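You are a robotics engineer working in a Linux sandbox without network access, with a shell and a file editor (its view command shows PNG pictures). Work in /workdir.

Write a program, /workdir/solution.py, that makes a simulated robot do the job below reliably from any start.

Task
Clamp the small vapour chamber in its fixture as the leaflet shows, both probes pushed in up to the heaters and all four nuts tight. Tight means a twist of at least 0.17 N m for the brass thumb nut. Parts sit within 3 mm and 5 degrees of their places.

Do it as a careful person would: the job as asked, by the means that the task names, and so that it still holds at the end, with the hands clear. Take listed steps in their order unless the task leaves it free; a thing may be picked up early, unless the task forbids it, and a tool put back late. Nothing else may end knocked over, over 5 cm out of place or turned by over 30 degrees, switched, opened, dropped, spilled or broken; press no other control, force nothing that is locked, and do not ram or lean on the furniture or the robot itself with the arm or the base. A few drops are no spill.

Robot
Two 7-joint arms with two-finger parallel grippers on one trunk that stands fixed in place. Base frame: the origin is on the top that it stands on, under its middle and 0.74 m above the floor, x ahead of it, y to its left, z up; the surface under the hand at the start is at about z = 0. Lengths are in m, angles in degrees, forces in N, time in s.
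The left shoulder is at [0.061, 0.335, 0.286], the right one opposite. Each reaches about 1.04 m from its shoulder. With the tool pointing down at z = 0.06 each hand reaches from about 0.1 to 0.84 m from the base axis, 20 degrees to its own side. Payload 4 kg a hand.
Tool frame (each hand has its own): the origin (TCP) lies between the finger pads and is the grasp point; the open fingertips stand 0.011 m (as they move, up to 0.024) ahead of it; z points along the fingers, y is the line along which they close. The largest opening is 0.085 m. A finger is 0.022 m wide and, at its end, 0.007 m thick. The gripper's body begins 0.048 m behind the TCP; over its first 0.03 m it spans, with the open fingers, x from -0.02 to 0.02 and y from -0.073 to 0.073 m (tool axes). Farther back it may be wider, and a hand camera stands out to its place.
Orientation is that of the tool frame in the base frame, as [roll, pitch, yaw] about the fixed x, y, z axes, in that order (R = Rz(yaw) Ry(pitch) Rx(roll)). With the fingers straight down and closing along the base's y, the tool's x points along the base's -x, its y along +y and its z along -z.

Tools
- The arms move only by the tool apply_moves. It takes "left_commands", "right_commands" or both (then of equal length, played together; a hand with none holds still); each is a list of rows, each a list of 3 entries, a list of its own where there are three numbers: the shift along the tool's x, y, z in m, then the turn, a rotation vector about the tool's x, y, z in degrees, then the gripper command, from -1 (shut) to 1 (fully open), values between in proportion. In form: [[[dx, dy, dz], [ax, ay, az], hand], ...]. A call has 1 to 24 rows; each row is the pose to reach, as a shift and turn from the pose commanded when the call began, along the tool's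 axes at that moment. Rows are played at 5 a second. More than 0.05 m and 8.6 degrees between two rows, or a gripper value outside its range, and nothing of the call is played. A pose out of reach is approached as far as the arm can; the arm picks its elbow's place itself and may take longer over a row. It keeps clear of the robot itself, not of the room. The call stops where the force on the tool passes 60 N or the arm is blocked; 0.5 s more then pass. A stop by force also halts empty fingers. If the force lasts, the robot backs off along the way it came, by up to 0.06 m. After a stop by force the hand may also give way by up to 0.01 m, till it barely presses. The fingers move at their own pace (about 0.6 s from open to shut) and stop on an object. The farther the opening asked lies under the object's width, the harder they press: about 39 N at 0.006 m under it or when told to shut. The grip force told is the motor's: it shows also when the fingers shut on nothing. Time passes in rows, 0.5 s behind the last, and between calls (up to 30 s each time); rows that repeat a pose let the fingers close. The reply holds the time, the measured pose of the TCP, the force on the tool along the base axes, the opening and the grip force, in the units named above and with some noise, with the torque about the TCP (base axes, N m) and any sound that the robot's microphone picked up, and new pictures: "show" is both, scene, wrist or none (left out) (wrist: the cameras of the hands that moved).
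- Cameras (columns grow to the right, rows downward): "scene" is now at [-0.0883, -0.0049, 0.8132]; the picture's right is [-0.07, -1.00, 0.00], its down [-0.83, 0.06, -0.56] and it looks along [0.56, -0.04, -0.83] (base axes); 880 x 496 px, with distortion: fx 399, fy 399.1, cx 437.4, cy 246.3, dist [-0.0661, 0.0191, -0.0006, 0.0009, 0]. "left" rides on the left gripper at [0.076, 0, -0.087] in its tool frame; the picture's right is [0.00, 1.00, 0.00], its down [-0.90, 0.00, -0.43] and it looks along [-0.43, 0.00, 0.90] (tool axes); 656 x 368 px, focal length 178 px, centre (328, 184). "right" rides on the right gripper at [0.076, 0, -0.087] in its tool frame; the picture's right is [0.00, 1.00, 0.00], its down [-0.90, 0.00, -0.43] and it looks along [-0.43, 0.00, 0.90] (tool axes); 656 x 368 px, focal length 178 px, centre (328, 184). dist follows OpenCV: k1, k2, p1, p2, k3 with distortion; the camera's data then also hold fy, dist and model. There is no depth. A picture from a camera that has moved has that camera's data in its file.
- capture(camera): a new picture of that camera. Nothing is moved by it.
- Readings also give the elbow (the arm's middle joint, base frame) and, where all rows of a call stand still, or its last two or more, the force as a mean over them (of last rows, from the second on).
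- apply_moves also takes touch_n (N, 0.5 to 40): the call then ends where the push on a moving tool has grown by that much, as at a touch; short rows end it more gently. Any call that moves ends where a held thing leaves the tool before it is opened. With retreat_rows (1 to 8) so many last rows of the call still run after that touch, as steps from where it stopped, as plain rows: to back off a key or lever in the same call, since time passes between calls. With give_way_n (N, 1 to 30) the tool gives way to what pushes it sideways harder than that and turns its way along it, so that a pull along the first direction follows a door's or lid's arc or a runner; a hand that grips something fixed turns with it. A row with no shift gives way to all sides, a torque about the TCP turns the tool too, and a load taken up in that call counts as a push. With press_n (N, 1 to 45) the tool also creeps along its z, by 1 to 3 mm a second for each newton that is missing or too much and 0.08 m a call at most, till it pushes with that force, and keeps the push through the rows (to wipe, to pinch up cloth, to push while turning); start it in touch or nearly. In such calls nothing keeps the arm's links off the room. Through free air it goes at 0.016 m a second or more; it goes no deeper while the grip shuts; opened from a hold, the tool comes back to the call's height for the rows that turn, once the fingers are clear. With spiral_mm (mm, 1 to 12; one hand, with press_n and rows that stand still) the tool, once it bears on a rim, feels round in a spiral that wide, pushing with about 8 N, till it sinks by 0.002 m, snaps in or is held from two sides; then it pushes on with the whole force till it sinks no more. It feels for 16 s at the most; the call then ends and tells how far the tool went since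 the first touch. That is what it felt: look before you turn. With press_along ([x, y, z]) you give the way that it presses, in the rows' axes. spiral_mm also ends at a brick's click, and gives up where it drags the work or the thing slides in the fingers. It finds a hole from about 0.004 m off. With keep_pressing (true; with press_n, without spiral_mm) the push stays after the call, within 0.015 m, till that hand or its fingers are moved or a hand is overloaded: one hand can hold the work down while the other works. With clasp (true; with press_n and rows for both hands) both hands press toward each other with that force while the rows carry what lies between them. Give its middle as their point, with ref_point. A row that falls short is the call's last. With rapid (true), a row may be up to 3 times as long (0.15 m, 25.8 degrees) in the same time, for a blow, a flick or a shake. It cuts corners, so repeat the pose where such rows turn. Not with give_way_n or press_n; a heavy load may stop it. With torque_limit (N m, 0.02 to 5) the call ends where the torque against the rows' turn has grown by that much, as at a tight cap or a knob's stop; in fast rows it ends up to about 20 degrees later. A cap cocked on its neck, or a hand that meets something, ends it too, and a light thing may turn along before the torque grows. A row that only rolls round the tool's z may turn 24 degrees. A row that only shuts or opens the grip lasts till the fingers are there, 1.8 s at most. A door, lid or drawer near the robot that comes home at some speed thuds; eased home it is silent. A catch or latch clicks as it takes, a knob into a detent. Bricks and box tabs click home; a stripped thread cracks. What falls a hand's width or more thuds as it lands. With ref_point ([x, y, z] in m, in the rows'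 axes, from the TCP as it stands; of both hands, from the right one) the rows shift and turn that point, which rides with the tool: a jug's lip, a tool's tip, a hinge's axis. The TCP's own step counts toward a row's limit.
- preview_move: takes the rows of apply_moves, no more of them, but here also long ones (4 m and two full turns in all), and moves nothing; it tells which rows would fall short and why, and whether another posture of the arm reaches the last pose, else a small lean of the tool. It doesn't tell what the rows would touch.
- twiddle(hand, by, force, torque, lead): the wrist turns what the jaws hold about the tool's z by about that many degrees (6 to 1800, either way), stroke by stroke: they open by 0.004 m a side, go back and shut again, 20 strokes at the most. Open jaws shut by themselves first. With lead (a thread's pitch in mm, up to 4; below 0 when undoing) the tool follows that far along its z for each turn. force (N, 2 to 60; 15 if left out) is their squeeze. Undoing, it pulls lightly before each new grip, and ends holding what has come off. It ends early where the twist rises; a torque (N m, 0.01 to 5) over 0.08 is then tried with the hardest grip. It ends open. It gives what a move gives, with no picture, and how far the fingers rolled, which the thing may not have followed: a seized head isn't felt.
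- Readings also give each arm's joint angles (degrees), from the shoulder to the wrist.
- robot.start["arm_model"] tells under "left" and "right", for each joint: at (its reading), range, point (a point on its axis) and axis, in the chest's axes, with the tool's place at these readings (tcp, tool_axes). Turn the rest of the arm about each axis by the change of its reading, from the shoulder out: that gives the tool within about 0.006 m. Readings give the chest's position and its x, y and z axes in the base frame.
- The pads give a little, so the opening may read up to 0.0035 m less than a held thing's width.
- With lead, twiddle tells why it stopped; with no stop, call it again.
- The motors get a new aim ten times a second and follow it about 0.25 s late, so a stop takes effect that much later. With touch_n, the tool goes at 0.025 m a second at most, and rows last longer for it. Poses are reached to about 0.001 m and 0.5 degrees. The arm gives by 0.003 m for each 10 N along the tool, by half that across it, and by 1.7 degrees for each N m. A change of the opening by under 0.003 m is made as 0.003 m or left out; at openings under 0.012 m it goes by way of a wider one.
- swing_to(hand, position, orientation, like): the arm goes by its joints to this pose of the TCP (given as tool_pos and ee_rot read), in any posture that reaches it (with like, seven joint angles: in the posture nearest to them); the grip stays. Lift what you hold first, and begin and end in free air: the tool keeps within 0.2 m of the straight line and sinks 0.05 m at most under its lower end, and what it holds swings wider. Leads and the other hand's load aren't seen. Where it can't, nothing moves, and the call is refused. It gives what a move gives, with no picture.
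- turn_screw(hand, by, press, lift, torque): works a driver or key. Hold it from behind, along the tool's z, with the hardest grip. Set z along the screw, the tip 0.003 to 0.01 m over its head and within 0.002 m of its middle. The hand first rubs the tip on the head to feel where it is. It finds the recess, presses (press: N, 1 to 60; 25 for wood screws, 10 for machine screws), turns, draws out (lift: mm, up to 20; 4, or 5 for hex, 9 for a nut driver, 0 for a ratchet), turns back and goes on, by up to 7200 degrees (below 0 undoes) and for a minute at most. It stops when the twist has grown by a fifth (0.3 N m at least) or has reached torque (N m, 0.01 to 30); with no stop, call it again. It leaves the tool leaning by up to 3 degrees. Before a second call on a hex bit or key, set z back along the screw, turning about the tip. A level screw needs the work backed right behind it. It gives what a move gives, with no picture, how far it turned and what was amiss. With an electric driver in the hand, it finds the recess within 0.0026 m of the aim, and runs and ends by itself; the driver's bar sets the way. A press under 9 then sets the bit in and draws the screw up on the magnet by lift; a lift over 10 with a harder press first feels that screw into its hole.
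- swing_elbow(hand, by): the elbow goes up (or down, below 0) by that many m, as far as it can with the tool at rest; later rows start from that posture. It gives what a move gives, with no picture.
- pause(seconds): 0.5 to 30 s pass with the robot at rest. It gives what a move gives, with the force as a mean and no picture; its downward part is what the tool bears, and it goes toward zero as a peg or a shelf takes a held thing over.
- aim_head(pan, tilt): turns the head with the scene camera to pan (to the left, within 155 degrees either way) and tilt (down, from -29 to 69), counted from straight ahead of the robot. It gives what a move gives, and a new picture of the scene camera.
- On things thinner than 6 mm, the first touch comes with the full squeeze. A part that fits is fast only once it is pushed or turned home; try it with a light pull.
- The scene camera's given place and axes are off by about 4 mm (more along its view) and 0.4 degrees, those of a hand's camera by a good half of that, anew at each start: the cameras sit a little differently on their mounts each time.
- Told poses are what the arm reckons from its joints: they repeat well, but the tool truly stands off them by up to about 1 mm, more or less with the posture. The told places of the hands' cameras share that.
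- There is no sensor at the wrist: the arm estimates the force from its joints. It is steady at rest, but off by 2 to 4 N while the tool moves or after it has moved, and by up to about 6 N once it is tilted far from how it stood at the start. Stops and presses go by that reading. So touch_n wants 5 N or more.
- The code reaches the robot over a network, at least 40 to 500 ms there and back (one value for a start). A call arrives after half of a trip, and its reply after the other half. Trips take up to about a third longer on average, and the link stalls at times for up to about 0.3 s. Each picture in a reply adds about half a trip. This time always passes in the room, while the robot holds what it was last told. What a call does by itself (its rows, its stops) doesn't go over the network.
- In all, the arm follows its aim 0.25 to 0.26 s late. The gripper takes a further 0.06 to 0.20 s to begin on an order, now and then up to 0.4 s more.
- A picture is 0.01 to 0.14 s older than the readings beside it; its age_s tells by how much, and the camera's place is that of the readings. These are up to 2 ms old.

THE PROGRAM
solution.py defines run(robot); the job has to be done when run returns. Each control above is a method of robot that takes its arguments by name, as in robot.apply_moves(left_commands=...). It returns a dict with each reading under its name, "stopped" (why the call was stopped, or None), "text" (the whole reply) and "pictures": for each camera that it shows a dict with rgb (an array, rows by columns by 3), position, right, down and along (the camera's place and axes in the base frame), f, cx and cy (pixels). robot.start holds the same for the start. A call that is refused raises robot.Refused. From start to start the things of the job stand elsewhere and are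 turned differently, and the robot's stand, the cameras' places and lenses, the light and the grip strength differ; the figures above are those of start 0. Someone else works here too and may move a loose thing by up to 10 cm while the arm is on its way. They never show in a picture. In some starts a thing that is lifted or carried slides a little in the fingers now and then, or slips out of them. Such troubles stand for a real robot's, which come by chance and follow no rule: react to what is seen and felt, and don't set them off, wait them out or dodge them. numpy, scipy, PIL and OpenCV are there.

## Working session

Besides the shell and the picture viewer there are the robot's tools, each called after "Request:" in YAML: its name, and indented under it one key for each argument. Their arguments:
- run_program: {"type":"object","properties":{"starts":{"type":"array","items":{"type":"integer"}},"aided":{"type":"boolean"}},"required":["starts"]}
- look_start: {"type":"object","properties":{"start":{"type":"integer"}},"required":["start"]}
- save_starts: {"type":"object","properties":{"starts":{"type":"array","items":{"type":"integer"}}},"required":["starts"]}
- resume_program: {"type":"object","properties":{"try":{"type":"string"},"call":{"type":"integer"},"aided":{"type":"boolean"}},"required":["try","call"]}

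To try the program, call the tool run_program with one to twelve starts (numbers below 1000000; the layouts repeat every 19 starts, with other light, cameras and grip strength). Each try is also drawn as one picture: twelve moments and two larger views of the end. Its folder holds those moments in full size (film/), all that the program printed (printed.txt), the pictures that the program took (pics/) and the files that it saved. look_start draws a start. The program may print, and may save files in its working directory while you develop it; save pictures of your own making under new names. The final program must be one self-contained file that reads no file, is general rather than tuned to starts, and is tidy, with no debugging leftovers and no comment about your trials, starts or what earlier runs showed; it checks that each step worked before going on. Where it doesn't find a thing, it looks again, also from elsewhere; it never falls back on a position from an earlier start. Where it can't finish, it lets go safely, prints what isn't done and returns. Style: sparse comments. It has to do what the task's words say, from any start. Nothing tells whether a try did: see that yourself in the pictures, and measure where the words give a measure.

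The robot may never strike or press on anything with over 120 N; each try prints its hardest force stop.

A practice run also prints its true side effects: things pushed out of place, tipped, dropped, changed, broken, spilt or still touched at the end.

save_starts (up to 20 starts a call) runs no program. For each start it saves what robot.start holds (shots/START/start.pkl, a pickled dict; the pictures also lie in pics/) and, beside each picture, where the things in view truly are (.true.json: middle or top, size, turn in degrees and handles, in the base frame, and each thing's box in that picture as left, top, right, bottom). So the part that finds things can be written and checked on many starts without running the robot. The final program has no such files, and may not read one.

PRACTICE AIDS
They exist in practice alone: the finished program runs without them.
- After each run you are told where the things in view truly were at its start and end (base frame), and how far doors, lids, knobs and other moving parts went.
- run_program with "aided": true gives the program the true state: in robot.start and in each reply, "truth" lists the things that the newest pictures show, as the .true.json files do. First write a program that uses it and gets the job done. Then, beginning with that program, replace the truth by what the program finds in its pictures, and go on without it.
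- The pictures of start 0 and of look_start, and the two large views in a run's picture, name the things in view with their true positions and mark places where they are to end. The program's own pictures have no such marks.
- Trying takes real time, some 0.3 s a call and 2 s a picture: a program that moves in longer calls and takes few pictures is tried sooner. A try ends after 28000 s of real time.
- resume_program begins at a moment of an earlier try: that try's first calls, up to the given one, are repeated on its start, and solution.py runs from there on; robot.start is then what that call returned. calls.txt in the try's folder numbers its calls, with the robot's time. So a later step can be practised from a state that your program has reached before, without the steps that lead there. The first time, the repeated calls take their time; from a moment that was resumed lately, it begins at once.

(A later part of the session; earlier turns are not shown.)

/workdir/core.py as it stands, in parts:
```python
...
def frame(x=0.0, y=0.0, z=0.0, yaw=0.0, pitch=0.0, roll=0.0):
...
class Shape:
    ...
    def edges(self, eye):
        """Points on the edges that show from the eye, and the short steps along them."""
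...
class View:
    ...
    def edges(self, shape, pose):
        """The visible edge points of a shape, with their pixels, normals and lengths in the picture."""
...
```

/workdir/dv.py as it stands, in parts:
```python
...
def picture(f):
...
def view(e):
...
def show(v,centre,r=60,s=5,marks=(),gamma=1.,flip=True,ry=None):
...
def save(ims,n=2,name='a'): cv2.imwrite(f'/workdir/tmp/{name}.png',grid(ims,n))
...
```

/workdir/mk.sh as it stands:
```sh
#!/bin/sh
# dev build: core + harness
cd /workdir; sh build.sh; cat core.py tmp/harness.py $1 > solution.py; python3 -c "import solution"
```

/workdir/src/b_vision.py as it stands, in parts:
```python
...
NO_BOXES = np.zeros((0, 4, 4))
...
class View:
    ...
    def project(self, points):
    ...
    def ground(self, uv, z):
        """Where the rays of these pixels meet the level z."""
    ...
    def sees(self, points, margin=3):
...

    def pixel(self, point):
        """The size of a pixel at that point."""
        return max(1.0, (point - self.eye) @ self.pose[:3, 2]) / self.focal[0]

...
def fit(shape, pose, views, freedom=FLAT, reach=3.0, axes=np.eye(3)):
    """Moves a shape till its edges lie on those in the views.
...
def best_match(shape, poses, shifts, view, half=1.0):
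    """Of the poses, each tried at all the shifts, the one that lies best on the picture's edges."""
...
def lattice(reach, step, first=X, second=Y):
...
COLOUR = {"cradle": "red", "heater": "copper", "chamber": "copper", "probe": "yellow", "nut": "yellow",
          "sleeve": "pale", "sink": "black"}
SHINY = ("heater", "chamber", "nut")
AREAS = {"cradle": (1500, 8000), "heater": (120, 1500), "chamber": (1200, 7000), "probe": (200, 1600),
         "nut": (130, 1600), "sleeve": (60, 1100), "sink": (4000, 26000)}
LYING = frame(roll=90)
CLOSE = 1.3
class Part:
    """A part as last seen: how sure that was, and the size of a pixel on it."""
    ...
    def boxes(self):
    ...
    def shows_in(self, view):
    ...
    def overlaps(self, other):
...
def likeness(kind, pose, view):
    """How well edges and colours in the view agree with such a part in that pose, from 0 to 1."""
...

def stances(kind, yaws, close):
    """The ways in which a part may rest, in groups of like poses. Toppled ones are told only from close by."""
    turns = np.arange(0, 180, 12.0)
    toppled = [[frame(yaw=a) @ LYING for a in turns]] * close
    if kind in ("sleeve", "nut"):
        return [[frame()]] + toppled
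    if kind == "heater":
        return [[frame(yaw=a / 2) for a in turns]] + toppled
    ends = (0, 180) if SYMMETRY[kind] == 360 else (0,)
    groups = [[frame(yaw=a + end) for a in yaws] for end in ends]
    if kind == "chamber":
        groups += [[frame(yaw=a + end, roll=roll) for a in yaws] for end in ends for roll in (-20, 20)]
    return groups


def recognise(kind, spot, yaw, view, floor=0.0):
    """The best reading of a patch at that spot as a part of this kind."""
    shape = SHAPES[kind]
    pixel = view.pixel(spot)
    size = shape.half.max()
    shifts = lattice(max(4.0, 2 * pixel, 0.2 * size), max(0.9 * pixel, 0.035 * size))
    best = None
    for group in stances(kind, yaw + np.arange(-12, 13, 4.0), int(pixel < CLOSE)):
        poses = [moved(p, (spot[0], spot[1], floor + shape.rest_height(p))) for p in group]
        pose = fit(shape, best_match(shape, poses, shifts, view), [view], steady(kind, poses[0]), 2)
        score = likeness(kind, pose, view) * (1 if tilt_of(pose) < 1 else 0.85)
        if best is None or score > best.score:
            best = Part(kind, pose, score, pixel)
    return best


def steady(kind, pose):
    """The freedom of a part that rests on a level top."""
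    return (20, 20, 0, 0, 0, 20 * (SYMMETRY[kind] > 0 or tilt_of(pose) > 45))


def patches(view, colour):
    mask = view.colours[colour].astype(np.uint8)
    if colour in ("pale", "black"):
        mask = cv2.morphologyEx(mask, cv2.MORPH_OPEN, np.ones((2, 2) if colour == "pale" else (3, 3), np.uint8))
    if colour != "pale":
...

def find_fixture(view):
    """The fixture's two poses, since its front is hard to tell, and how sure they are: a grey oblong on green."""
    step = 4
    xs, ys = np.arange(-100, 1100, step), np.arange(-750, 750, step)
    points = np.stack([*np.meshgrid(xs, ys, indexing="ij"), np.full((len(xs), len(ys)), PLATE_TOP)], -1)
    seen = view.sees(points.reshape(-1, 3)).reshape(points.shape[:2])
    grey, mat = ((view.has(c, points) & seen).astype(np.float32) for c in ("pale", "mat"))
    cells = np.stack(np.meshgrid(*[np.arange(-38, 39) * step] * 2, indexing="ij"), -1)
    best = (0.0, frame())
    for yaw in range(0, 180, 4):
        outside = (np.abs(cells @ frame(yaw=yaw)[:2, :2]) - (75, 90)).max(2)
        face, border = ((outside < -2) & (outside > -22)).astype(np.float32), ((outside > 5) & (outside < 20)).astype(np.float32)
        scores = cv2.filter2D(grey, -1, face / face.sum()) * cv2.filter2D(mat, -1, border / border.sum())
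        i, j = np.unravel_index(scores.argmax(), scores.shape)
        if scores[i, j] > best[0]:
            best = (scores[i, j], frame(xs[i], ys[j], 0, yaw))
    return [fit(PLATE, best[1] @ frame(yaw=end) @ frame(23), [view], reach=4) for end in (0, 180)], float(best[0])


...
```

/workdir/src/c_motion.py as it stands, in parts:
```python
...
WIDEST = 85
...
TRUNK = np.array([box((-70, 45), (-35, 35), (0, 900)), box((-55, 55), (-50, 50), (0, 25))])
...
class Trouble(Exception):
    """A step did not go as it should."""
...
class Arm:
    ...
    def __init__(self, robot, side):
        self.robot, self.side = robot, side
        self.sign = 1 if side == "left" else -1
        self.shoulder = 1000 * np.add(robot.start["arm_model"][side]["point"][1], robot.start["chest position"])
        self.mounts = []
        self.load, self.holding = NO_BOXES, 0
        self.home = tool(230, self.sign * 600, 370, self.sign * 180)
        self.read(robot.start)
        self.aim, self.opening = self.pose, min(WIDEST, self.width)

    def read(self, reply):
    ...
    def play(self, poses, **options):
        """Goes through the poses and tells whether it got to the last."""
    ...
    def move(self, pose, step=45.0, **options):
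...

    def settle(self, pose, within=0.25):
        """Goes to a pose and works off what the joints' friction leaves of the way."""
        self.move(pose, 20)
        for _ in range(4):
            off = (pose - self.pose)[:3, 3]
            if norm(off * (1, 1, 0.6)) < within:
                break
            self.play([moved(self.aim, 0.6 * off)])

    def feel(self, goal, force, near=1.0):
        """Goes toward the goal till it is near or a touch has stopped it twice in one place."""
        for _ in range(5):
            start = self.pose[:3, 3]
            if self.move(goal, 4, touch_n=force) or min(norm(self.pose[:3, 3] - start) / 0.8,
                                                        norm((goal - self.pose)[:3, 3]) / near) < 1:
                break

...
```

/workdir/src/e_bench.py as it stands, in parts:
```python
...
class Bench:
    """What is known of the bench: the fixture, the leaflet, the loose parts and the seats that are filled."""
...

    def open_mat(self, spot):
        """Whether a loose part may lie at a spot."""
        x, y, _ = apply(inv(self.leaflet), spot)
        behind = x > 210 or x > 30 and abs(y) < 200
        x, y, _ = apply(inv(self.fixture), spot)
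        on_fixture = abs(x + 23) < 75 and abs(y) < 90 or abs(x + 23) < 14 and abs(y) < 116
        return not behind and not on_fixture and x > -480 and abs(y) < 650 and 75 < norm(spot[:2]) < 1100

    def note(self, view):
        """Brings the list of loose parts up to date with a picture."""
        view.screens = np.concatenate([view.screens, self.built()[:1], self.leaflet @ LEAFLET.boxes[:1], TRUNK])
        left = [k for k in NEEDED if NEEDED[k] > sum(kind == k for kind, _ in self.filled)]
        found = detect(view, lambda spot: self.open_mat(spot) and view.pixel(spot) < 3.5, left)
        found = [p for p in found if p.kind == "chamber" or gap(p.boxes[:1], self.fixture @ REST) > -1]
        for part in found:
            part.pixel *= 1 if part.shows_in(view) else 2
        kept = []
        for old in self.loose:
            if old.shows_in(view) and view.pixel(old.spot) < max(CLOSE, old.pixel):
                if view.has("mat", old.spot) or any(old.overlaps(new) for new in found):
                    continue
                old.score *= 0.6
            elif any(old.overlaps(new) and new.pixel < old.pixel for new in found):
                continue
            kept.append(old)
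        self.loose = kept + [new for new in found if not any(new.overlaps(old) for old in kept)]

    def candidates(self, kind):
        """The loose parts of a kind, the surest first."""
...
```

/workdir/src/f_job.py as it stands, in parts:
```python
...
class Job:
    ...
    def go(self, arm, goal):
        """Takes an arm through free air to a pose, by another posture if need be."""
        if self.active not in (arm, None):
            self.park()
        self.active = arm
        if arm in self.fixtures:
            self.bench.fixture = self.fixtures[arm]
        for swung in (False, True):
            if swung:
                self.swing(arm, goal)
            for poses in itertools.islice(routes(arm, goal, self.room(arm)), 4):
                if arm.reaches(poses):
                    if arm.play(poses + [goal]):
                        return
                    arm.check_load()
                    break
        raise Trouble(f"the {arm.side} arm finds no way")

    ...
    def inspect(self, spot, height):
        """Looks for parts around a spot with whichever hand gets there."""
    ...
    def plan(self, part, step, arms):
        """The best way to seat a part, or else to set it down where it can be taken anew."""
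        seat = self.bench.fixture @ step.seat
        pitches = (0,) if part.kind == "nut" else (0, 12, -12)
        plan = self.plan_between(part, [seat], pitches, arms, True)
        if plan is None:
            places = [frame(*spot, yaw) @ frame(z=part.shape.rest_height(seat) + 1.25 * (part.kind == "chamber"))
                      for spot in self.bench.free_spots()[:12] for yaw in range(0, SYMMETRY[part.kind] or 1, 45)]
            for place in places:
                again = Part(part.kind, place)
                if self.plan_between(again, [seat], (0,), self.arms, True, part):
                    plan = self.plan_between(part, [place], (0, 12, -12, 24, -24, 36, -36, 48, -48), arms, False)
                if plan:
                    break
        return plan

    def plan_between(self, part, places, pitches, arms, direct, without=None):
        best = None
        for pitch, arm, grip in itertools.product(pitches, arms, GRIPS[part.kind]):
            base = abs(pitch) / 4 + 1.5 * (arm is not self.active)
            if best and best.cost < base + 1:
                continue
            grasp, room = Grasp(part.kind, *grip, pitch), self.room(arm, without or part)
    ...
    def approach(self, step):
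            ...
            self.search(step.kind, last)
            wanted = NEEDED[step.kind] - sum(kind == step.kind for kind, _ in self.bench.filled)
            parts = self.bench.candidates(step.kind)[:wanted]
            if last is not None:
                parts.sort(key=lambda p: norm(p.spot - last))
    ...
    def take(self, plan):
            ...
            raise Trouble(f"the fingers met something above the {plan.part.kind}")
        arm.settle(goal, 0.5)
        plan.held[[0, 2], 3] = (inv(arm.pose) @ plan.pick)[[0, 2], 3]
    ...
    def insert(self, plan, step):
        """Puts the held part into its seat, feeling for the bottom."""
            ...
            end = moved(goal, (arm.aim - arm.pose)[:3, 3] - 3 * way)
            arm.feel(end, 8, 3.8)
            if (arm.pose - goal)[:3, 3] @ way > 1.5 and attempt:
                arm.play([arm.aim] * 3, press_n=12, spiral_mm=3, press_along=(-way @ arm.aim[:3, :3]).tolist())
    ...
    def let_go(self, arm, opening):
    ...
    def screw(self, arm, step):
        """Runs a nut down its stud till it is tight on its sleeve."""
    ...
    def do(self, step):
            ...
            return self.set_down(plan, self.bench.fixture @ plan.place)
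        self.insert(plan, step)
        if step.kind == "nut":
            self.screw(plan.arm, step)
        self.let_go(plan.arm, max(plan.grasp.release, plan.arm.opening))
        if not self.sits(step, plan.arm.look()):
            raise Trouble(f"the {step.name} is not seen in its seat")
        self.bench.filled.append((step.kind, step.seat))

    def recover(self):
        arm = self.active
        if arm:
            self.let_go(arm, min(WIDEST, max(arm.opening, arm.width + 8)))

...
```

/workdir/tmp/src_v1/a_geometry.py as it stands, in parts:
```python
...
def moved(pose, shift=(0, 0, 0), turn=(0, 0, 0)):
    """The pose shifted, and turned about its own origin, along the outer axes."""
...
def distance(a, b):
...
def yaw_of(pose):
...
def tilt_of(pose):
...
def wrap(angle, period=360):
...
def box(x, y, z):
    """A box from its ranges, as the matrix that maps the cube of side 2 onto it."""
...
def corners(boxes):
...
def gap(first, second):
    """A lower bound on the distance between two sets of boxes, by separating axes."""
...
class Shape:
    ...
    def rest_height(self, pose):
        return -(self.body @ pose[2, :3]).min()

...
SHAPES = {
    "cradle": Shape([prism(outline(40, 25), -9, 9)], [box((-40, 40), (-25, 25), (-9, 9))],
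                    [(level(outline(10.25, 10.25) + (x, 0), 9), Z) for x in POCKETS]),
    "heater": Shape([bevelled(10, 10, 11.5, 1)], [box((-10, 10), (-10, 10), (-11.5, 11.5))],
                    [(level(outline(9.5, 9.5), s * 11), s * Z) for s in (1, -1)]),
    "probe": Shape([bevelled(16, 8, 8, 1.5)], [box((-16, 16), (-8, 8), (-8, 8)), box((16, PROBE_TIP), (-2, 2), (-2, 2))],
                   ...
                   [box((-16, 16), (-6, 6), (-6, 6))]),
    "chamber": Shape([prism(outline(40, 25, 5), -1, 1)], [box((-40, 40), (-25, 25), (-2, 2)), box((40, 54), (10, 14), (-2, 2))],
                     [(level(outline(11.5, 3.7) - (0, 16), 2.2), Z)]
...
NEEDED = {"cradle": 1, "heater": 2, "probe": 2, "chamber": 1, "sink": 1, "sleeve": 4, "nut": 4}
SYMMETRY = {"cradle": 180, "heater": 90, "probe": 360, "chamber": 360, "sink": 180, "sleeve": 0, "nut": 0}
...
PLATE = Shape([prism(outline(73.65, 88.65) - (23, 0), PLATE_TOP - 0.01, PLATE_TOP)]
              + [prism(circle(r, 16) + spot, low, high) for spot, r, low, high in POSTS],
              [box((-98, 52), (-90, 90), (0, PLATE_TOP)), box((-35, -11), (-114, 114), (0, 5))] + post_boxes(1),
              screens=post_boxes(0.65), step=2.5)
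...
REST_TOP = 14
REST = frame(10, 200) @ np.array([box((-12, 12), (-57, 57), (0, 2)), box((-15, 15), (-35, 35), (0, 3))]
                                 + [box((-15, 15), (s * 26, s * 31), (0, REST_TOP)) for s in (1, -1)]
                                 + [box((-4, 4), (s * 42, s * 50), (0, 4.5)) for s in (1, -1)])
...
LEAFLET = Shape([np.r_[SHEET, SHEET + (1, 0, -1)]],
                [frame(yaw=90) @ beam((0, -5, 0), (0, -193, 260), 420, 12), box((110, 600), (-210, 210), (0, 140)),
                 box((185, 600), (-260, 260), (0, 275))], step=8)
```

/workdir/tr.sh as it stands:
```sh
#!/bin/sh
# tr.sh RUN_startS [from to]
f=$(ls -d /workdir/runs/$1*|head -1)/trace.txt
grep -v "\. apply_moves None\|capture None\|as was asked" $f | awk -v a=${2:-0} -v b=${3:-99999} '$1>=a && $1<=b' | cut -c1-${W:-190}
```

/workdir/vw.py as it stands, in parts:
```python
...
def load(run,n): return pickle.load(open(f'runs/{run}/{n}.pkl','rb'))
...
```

```bash
cd /workdir && W=330 ./tr.sh 014_start2 275 290 | head; ./tr.sh 014_start6 56 100 | grep -v "feel\|check"; cat >> dv.py <<'E'
def logs(run):
    run=sorted(glob.glob(f'/workdir/runs/{run}*'))[0]
    L=pickle.load(open(run+'/log.pkl','rb'))
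    fs=[f for f in glob.glob(run+'/pics/*.png') if not os.path.basename(f).startswith('000_') and 'scene' not in f]
    fs.sort(key=lambda f:int(os.path.basename(f).split('_')[0]))
    pos=np.array([json.load(open(f[:-4]+'.json'))['position'] for f in fs])*1e3; k=0
    for e in L:
        while k<len(fs) and norm(pos[k]-e['told'][:3,3])>3: k+=1
        e['file']=fs[k] if k<len(fs) else None; k+=1
    return L
def at(L,n): return min(L,key=lambda e:abs(e.get('n',0)-n))
def truths(e):
    out=[]
    for t in e['truth'] or []:
        n=t['name'].split()[-1]; P=frame(*np.array(t['centre'])*1e3,t['yaw'])
        if n=='probe': P=P@frame(yaw=90,y=-24)
        if n=='chamber': P=P@frame(-7)
        if n=='sink': P=P@frame(z=-12)
        if n!='leaflet': out.append((n,P,t))
    return out
def full(v,s=1): return cv2.resize(np.ascontiguousarray(v.rgb[::-1,::-1,::-1]),None,fx=s,fy=s,interpolation=cv2.INTER_CUBIC)
E
python3 - <<'E'
from dv import *
L=logs('014_start6'); print(len(L), len(glob.glob('runs/014_start6/pics/*.png')), sum(e['file'] is None for e in L))
e=at(L,315); v=view(e); print(e['truth'][0])
m=full(v); m2=np.zeros_like(m)
for c,col in dict(mat=(0,120,0),pale=(200,200,200),black=(90,0,90),yellow=(0,255,255),copper=(0,128,255),red=(0,0,255),glare=(255,255,0)).items(): m2[v.colours[c][::-1,::-1]]=col
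save([m,m2],1)
E
```

```text
 275  366.1 sits sleeve 1  -> True 
 275  366.1 plan <L c5.8 sleeve[ 178.5 -324.2   13. ] y0 t0 s0.89 p0.9 w16 p0 direct> 
 278  371.7   . swing_to {'hand': 'left', 'position': [0.1253353254770928, -0.04135280699859101, 0.37], 'orientation': [-180.0, 0.0, -120.00000000000001], 'like': [np.float64(79.34879024178879), 20, 0, 95, 0, 65, np.float64(40.65120975821122)]}
 278  371.7 swing L [ 178.5 -324.2   85.4]y60t0 -> None 
 280  374.9 recover  -> None 
 280  374.9 plan <L c5.8 sleeve[ 178.5 -324.2   13. ] y0 t0 s0.89 p0.9 w16 p0 direct> 
 283  377.1   . swing_to {'hand': 'left', 'position': [0.1253353254770928, -0.04135280699859101, 0.37], 'orientation': [-180.0, 0.0, -120.00000000000001], 'like': [np.float64(79.34879024178879), 20, 0, 95, 0, 65, np.float64(40.65120975821122)]}
 283  377.1 swing L [ 178.5 -324.2   85.4]y60t0 -> None 
 285  380.2 recover  -> None 
 285  380.2 plan <L c5.8 sleeve[ 178.5 -324.2   13. ] y0 t0 s0.89 p0.9 w16 p0 direct> 
  58   79.8 sits cradle  -> True 
  58   79.8 plan <R c4.4 heater[307.4 255.7  11.5] y26 t0 s0.70 p1.4 w20 p0 direct> 
  61   82.9 agrees True heater[307.6 255.8  11.5] y26 t0 s0.89 p1.0 
  65   89.1 TROUBLE in take the fingers closed to 0 mm on the heater
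  67   92.0 recover  -> None 
  67   92.0 plan <R c4.4 heater[307.6 255.8  11.5] y26 t0 s0.89 p1.0 w20 p0 direct> 
  70   93.7 agrees False heater[235.5 255.2  11.5] y27 t0 s0.91 p0.9 
  70   93.7 plan <R c4.4 heater[235.5 255.2  11.5] y27 t0 s0.91 p0.9 w20 p0 direct> 
  73   95.6 agrees True heater[235.5 255.3  11.5] y28 t0 s0.88 p1.0 
  78  103.2 take w20.1 held [ 0.2  0.  -0.2  0.   0.   0. ] j[ 55.  59. -41.  65.  37.  68.  23.] 
  89  115.9 insert heater 1 [-0.5 -0.1 -0.   0.2  0.2  0. ] 
  92  119.2 sits heater 1  -> True 
  92  119.2 plan <L c11.7 heater[271.4 401.7  11.5] y22 t0 s0.37 p0.7 w20 p12 direct> 
  97  126.5 agrees True heater[271.3 402.2  11.5] y22 t0 s0.87 p1.0 
157 209 0
{'name': 'heater cradle', 'centre': [0.37, 0.01, 0.021], 'size': [0.08, 0.05, 0.018], 'yaw': -90.0, 'tilt': 0, 'foot_top_z': [0.012, 0.03]}
```

View /workdir/tmp/a.png

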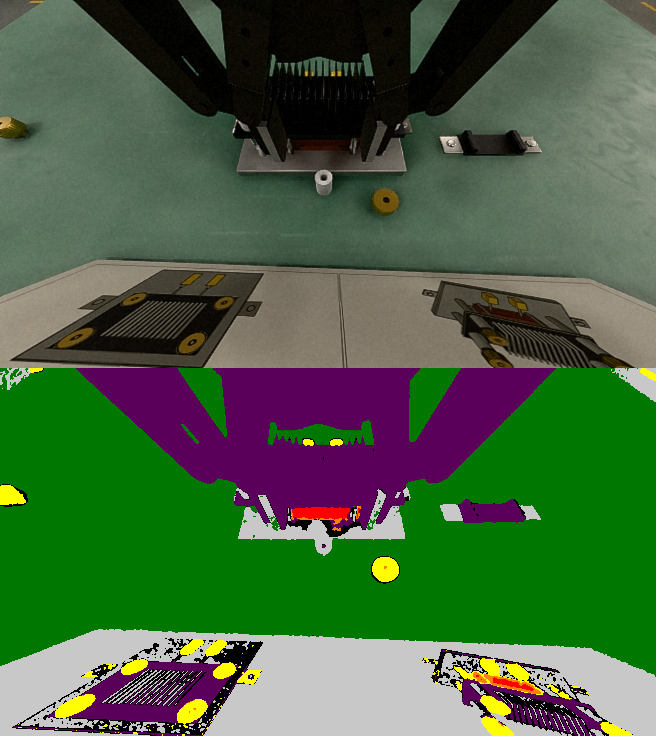

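```bash
cd /workdir && python3 - <<'E'
p='src/a_geometry.py'; s=open(p).read()
s=s.replace('''        return -(self.body @ pose[2, :3]).min()''','''        return -(corners(self.boxes[:1])[0] @ pose[2, :3]).min()''')
s=s.replace('''[box((-40, 40), (-25, 25), (-2, 2)), box((40, 54), (10, 14), (-2, 2))]''','''[box((-40, 40), (-25, 25), (-2.25, 2.25)), box((40, 54), (10, 14), (-2, 2))]''')
open(p,'w').write(s)

p='src/b_vision.py'; s=open(p).read()
s=s.replace('''    def pixel(self, point):''','''    def cover(self, boxes):
        """A mask of what the boxes take up in the picture."""
        mask = np.zeros(self.size[::-1], np.uint8)
        for points in corners(boxes):
            if ((points - self.eye) @ self.pose[:3, 2]).min() > 10:
                cv2.fillConvexPoly(mask, cv2.convexHull(np.round(self.project(points)).astype(np.int32)), 1)
        return mask > 0

    def pixel(self, point):''')
a=s.index('def stances'); b=s.index('def find_fixture')
s=s[:a]+'''def stances(kind, yaws, close):
    """The ways in which a part may rest, in groups of like poses. Toppled ones are told only from close by."""
    turns = np.arange(0, 180, 12.0)
    toppled = [[frame(yaw=a) @ LYING for a in turns]] * close
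    if kind in ("sleeve", "nut"):
        return [[frame()]] + toppled
    if kind == "heater":
        return [[frame(yaw=a / 2) for a in turns]] + toppled
    return [[frame(yaw=a + end) for a in yaws] for end in ((0, 180) if SYMMETRY[kind] == 360 else (0,))]


def steady(kind, pose):
    """The freedom of a part that keeps its height and its tilt."""
    return 20, 20, 0, 0, 0, 20 * (SYMMETRY[kind] > 0 or tilt_of(pose) > 45)


def reading(kind, pose, view):
    """A part in that pose, rated by the view; one that stands square on the mat is the likelier."""
    odd = tilt_of(pose) > 1 or pose[2, 3] > SHAPES[kind].half[2] + 4
    return Part(kind, pose, likeness(kind, pose, view) * (0.85 if odd else 1), view.pixel(pose[:3, 3]))


def recognise(kind, spot, yaw, view, floor=0.0):
    """The best reading of a patch at that spot as a part of this kind."""
    shape, pixel = SHAPES[kind], view.pixel(spot)
    size = shape.half.max()
    shifts = lattice(max(4.0, 2 * pixel, 0.2 * size), max(0.9 * pixel, 0.035 * size))
    parts = []
    for group in stances(kind, yaw + np.arange(-12, 13, 4.0), int(pixel < CLOSE)):
        poses = [moved(p, (spot[0], spot[1], floor + shape.rest_height(p))) for p in group]
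        parts.append(reading(kind, fit(shape, best_match(shape, poses, shifts, view), [view], steady(kind, poses[0]), 2), view))
    best = max(parts, key=lambda p: p.score)
    if kind == "chamber" and 0.05 < best.score < 0.85 and pixel < 2:
        best = max(parts + list(propped(best, view)), key=lambda p: p.score)
    return best


def propped(part, view):
    """Readings of a flat part that lies partly or wholly on something."""
    for roll, pitch in ((0, 0), (20, 0), (-20, 0), (0, 11), (0, -11), (15, 8), (15, -8), (-15, 8), (-15, -8)):
        pose = part.pose @ frame(pitch=pitch, roll=roll)
        height = part.shape.rest_height(pose) if roll or pitch else REST_TOP
        pose[:3, 3] = view.ground(view.project(part.spot), height)[0]
        pose = best_match(part.shape, [pose @ frame(yaw=a) for a in (-8, -4, 0, 4, 8)], lattice(4, part.pixel), view)
        pose = fit(part.shape, pose, [view], (5, 5, 5, 8, 8, 5), 3)
        for end in (0, 180):
            if pose[2, 3] > part.shape.rest_height(pose) - 5:
                yield reading(part.kind, fit(part.shape, pose @ frame(yaw=end), [view], (2, 2, 3, 3, 3, 2), 1.5), view)


def patches(view, colour, known):
    """The outlines of the patches of a colour outside the known things, and of the holes in them."""
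    mask = view.colours[colour].astype(np.uint8)
    if colour in ("pale", "black"):
        mask = cv2.morphologyEx(mask, cv2.MORPH_OPEN, np.ones((2, 2) if colour == "pale" else (3, 3), np.uint8))
    if colour != "pale":
        mask = cv2.morphologyEx(mask, cv2.MORPH_CLOSE, np.ones((3, 3), np.uint8))
    outlines = cv2.findContours(mask * ~known, cv2.RETR_LIST, cv2.CHAIN_APPROX_NONE)[0]
    holes = cv2.findContours(view.colours[colour].astype(np.uint8), cv2.RETR_LIST, cv2.CHAIN_APPROX_NONE)[0]
    return [[c[:, 0].astype(float) for c in found if len(c) >= 8 and sense * cv2.contourArea(c, True) > 0]
            for found, sense in ((outlines, -1), (holes, 1))]


def proposals(view, kind, known, floor=0.0):
    """Spots, each with a yaw, where a part of this kind may be."""
    half, found = SHAPES[kind].half[2], []
    for colour in [COLOUR[kind]] + ["glare"] * (kind in SHINY):
        outlines, holes = patches(view, colour, known)
        tries = [(c, 1.2 * half, AREAS[kind]) for c in outlines] + [(c, 2 * half, (20, 90)) for c in holes if not SYMMETRY[kind]]
        for contour, height, (least, most) in tries:
            rim = view.ground(contour, floor + height + 8 * (kind == "sink"))[:, :2].astype(np.float32)
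            middle, sides, angle = cv2.minAreaRect(rim)
            spot = np.r_[middle, floor + half]
            if least < cv2.contourArea(cv2.convexHull(rim)) < most and all(norm(spot - s) > 3 for s, _ in found):
                found.append((spot, angle + 90 * (sides[0] < sides[1])))
    return found


def sifted(parts):
    """The parts that are likely enough and have no better rival in their place."""
    kept = []
    for part in sorted(parts, key=lambda p: -p.score):
        if part.score > 0.3 and not any(part.overlaps(other) for other in kept):
            kept.append(part)
    return kept


'''+s[b:]
open(p,'w').write(s)

p='src/e_bench.py'; s=open(p).read()
a=s.index('        view.screens = np.concatenate'); b=s.index('        for part in found:')
s=s[:a]+'''        known = view.cover(np.r_[view.screens, self.fixture @ PLATE.boxes[:1]])
        view.screens = np.concatenate([view.screens, self.fixture @ PLATE.boxes[:1], self.leaflet @ LEAFLET.boxes[:1], TRUNK])
        found = [reading(p.kind, fit(p.shape, p.pose, [view], steady(p.kind, p.pose)), view) for p in self.loose
                 if p.shows_in(view) and view.pixel(p.spot) < CLOSE]
        for kind in NEEDED:
            for spot, yaw in proposals(view, kind, known) if self.wanted(kind) else ():
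                if self.open_mat(spot) and view.pixel(spot) < 3.5 and view.sees(spot[None] + 8 * Z)[0]:
                    found.append(recognise(kind, spot, yaw, view))
        found = sifted(p for p in found if p.kind == "chamber" or gap(p.boxes[:1], self.fixture @ REST) > -1)
'''+s[b:]
s=s.replace('''    def open_mat(self''','''    def wanted(self, kind):
        return NEEDED[kind] - sum(k == kind for k, _ in self.filled)

    def open_mat(self''')
open(p,'w').write(s)

p='src/f_job.py'; s=open(p).read()
s=s.replace('''            wanted = NEEDED[step.kind] - sum(kind == step.kind for kind, _ in self.bench.filled)
            parts = self.bench.candidates(step.kind)[:wanted]
''','''            parts = self.bench.candidates(step.kind)[:self.bench.wanted(step.kind)]
''')
s=s.replace(''' + 1.25 * (part.kind == "chamber"))''',')')
s=s.replace('''base = abs(pitch) / 4 + 1.5 * (arm is not self.active)''','''base = abs(pitch) / 4 + (arm is not self.active) + max(0, -arm.sign * part.spot[1] / 80) + arm.balked''')
s=s.replace('''        raise Trouble(f"the {arm.side} arm finds no way")''','''        arm.balked += 5
        raise Trouble(f"the {arm.side} arm finds no way")''')
s=s.replace('''        self.bench.filled.append((step.kind, step.seat))
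''','''        self.bench.filled.append((step.kind, step.seat))
        for arm in self.arms:
            arm.balked = 0
''')
s=s.replace('''            self.let_go(arm, min(WIDEST, max(arm.opening, arm.width + 8)))''','''            spot = arm.pose[:3, 3] * (1, 1, 0)
            self.let_go(arm, min(WIDEST, max(arm.opening, arm.width + 8)))
            self.inspect(spot, 220)''')
s=s.replace('''        self.insert(plan, step)
        if step.kind == "nut":
            self.screw(plan.arm, step)
''','''        self.insert(plan, step)
        if step.kind == "nut":
            self.screw(plan.arm, step)
''')
s=s.replace('''            arm.feel(end, 8, 3.8)
''','''            arm.feel(end, 8, 3.8)
''')
s=s.replace("arm.settle(goal, 0.5)","arm.settle(goal, 0.7)")
open(p,'w').write(s)
p='src/c_motion.py'; s=open(p).read()
s=s.replace("self.load, self.holding = NO_BOXES, 0\n        self.home","self.load, self.holding, self.balked = NO_BOXES, 0, 0\n        self.home")
a=s.index('    def settle'); b=s.index('    def feel')
s=s[:a]+'''    def settle(self, pose, within=0.4):
        """Goes to a pose and works off what the joints' friction leaves of the way."""
        if norm((pose - self.aim)[:3, 3]) > 0.1:
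            self.move(pose, 20)
        for _ in range(2):
            off = (pose - self.pose)[:3, 3]
            if norm(off * (1, 1, 0.6)) > within:
                self.play([moved(self.aim, 0.6 * off)])

'''+s[b:]
open(p,'w').write(s)
E
sh mk.sh; cat > tmp/ev.py <<'E'
"""evaluate fresh detection on logged views: ev.py RUN..."""
from dv import *
import time,collections
def fresh(e):
    v=view(e); b=Bench(e['fixture'],e['leaflet']); b.filled=e['filled']; b.note(v); return v,b
if __name__=='__main__':
  stats=collections.defaultdict(list)
  for r in sys.argv[1:]:
    L=logs(r); t0=time.time(); seen=set()
    for e in L:
        if not e['tag'].startswith(('approach','look_at')): continue
        key=tuple(e['tool'][:3,3].round(-1))
        if key in seen: continue
        seen.add(key)
        v,b=fresh(e); T=[(n,P,t) for n,P,t in truths(e) if b.open_mat(P[:3,3]) and P[2,3]<30]
        used=set(); line=''
        for n,P,t in T:
            m=[p for p in b.loose if p.kind==n and distance(p.pose,P)<12]
            used|={id(p) for p in m}; px=v.pixel(P[:3,3])
            if not Part(n,P).shows_in(v) or px>2: continue
            if not m:
                if px<1.5: line+=f' MISS {n}{P[:2,3].round()}p{px:.1f}'
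                stats[n,px<1.3].append((0,0)); continue
            p=m[0]; stats[n,px<1.3].append((p.score,distance(p.pose,P)))
            if px<1.3:
                if SYMMETRY[n] and abs(wrap(yaw_of(p.pose)-yaw_of(P),SYMMETRY[n]))>5 and t['tilt']<45: line+=f' yaw:{n}{wrap(yaw_of(p.pose)-yaw_of(P),SYMMETRY[n]):.0f}'
                if abs(tilt_of(p.pose)-min(t['tilt'],180-t['tilt']))>5 or abs(p.spot[2]-P[2,3])>3: line+=f' tilt:{n}{tilt_of(p.pose):.0f}/{t["tilt"]},z{p.spot[2]:.0f}/{P[2,3]:.0f}'
        line+=''.join(f' FP {p.kind}{p.spot[:2].round()}s{p.score:.2f}p{p.pixel:.1f}' for p in b.loose if id(p) not in used and (p.score>0.6 and p.pixel<2 or p.pixel<1.3 and p.score>0.45))
        if line: print(r,e['n'],line,flush=True)
    print(r,'views',len(seen),'t/view',round((time.time()-t0)/len(seen),2))
  for k in sorted(stats): a=np.array(stats[k]); print(k,len(a),'miss',(a[:,0]==0).sum(),'score pct',np.percentile(a[:,0],[5,25,50]),'err',np.percentile(a[:,1],[50,95]))
E
PYTHONPATH=. python3 tmp/ev.py 014_start2 014_start6 2>&1 | cut -c1-200 | tail -50
```

```text
Traceback (most recent call last):
  File "/workdir/tmp/ev.py", line 2, in <module>
    from dv import *
  File "/workdir/dv.py", line 2, in <module>
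    from core import *
  File "/workdir/core.py", line 7, in <module>
    import cv2
ModuleNotFoundError: No module named 'cv2'
```

```bash
cd /workdir && sed -i '2i import sys; sys.path.insert(0,"/workdir")' tmp/ev.py && python3 tmp/ev.py 014_start2 014_start6 2>&1 | cut -c1-200 | tail -50
```

```text
014_start2 31  MISS heater[391. 320.]p1.3 MISS sleeve[ 226. -186.]p1.3 FP probe[391. 327.]s0.64p1.4
014_start2 35  MISS sleeve[ 258. -276.]p1.5 MISS sleeve[ 179. -325.]p1.4
014_start2 38  FP nut[260. 401.]s0.54p1.3
014_start2 196  yaw:chamber-180
014_start2 views 19 t/view 0.34
014_start6 19  FP nut[ 321. -127.]s0.69p1.7
014_start6 23  FP nut[306. 255.]s0.75p1.7
014_start6 31  MISS sleeve[ 213. -179.]p1.3
014_start6 61  MISS sleeve[328. 154.]p1.2
014_start6 199  MISS sleeve[328. 154.]p1.1
014_start6 275  MISS sleeve[436.  13.]p1.0
014_start6 353  MISS sleeve[436.  13.]p0.7
014_start6 507  MISS sleeve[436.  13.]p0.7
014_start6 views 35 t/view 0.25
('chamber', np.False_) 3 miss 0 score pct [0.9  0.92 0.94] err [1.72 2.17]
('chamber', np.True_) 9 miss 0 score pct [0.68 0.82 0.85] err [1.14 1.91]
('cradle', np.True_) 5 miss 0 score pct [0.94 0.97 0.98] err [0.64 1.37]
('heater', np.False_) 2 miss 1 score pct [0.04 0.18 0.35] err [0.48 0.92]
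('heater', np.True_) 7 miss 0 score pct [0.51 0.86 0.87] err [0.61 1.26]
('nut', np.False_) 25 miss 0 score pct [0.72 0.75 0.78] err [1.88 5.99]
('nut', np.True_) 37 miss 0 score pct [0.63 0.71 0.73] err [1.89 2.87]
('probe', np.False_) 4 miss 0 score pct [0.89 0.9  0.91] err [2.1  3.91]
('probe', np.True_) 8 miss 0 score pct [0.84 0.86 0.88] err [1.94 3.49]
('sink', np.False_) 1 miss 0 score pct [0.59 0.59 0.59] err [5.01 5.01]
('sink', np.True_) 5 miss 0 score pct [0.57 0.68 0.75] err [1.7  4.31]
('sleeve', np.False_) 15 miss 3 score pct [0.   0.49 0.74] err [1.1  2.84]
('sleeve', np.True_) 46 miss 7 score pct [0.   0.53 0.77] err [1.05 3.44]
```

```bash
cd /workdir && cat > tmp/vw1.py <<'E'
import sys; sys.path.insert(0,"/workdir"); sys.path.insert(0,"/workdir/tmp")
from ev import *
ims=[]
for a in sys.argv[1:]:
    r,n,x,y,*rest=a.split(','); e=at(logs(r),int(n)); v,b=fresh(e); c=np.array([float(x),float(y),10])
    near=[p for p in b.loose if norm(p.spot-c)<60]; R=int(rest[0]) if rest else 30
    print(a,[(p.kind,p.spot.round(1),round(yaw_of(p.pose)),round(tilt_of(p.pose)),round(p.score,2)) for p in near],[(t['centre'],t['yaw'],t['tilt']) for n,P,t in truths(e) if norm(P[:3,3]-c)<30])
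    ims.append(show(v,c,R,150//R,[v.edges(p.shape,p.pose)[0] for p in near]))
    m=np.zeros_like(v.rgb)
    for k,col in dict(mat=(0,120,0),pale=(200,200,200),black=(90,0,90),yellow=(255,255,0),copper=(255,128,0),red=(255,0,0),glare=(0,255,255)).items(): m[v.colours[k]]=col
    v.rgb=m; ims.append(show(v,c,R,150//R))
save(ims,4)
E
python3 tmp/vw1.py 014_start2,196,186,51,50 014_start2,31,391,320 014_start2,31,226,-186 014_start6,61,328,154 014_start6,353,436,13 014_start6,275,436,13 014_start6,353,456,71 014_start6,19,321,-127
```

```text
014_start2,196,186,51,50 [('chamber', array([186.2,  50.6,  -0.2]), -180, 0, 0.83)] [([0.193, 0.051, 0.002], 0.0, 0)]
014_start2,31,391,320 [('probe', array([391.3, 327.4,   8. ]), -258, 0, 0.64)] [([0.391, 0.32, 0.012], 98.0, 0)]
014_start2,31,226,-186 [] [([0.226, -0.186, 0.013], -122.0, 0)]
014_start6,61,328,154 [] [([0.328, 0.154, 0.013], 135.0, 0)]
014_start6,353,436,13 [] [([0.436, 0.013, 0.013], 40.0, 0)]
014_start6,275,436,13 [] [([0.436, 0.013, 0.013], 40.0, 0)]
014_start6,353,456,71 [('nut', array([454.5,  72.8,   8.5]), 0, 0, 0.56)] [([0.456, 0.071, 0.009], -77.0, 0)]
014_start6,19,321,-127 [('nut', array([ 321.2, -126.7,   12.2]), 80, 90, 0.69)] [([0.317, -0.159, 0.008], 170.0, 0)]
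```

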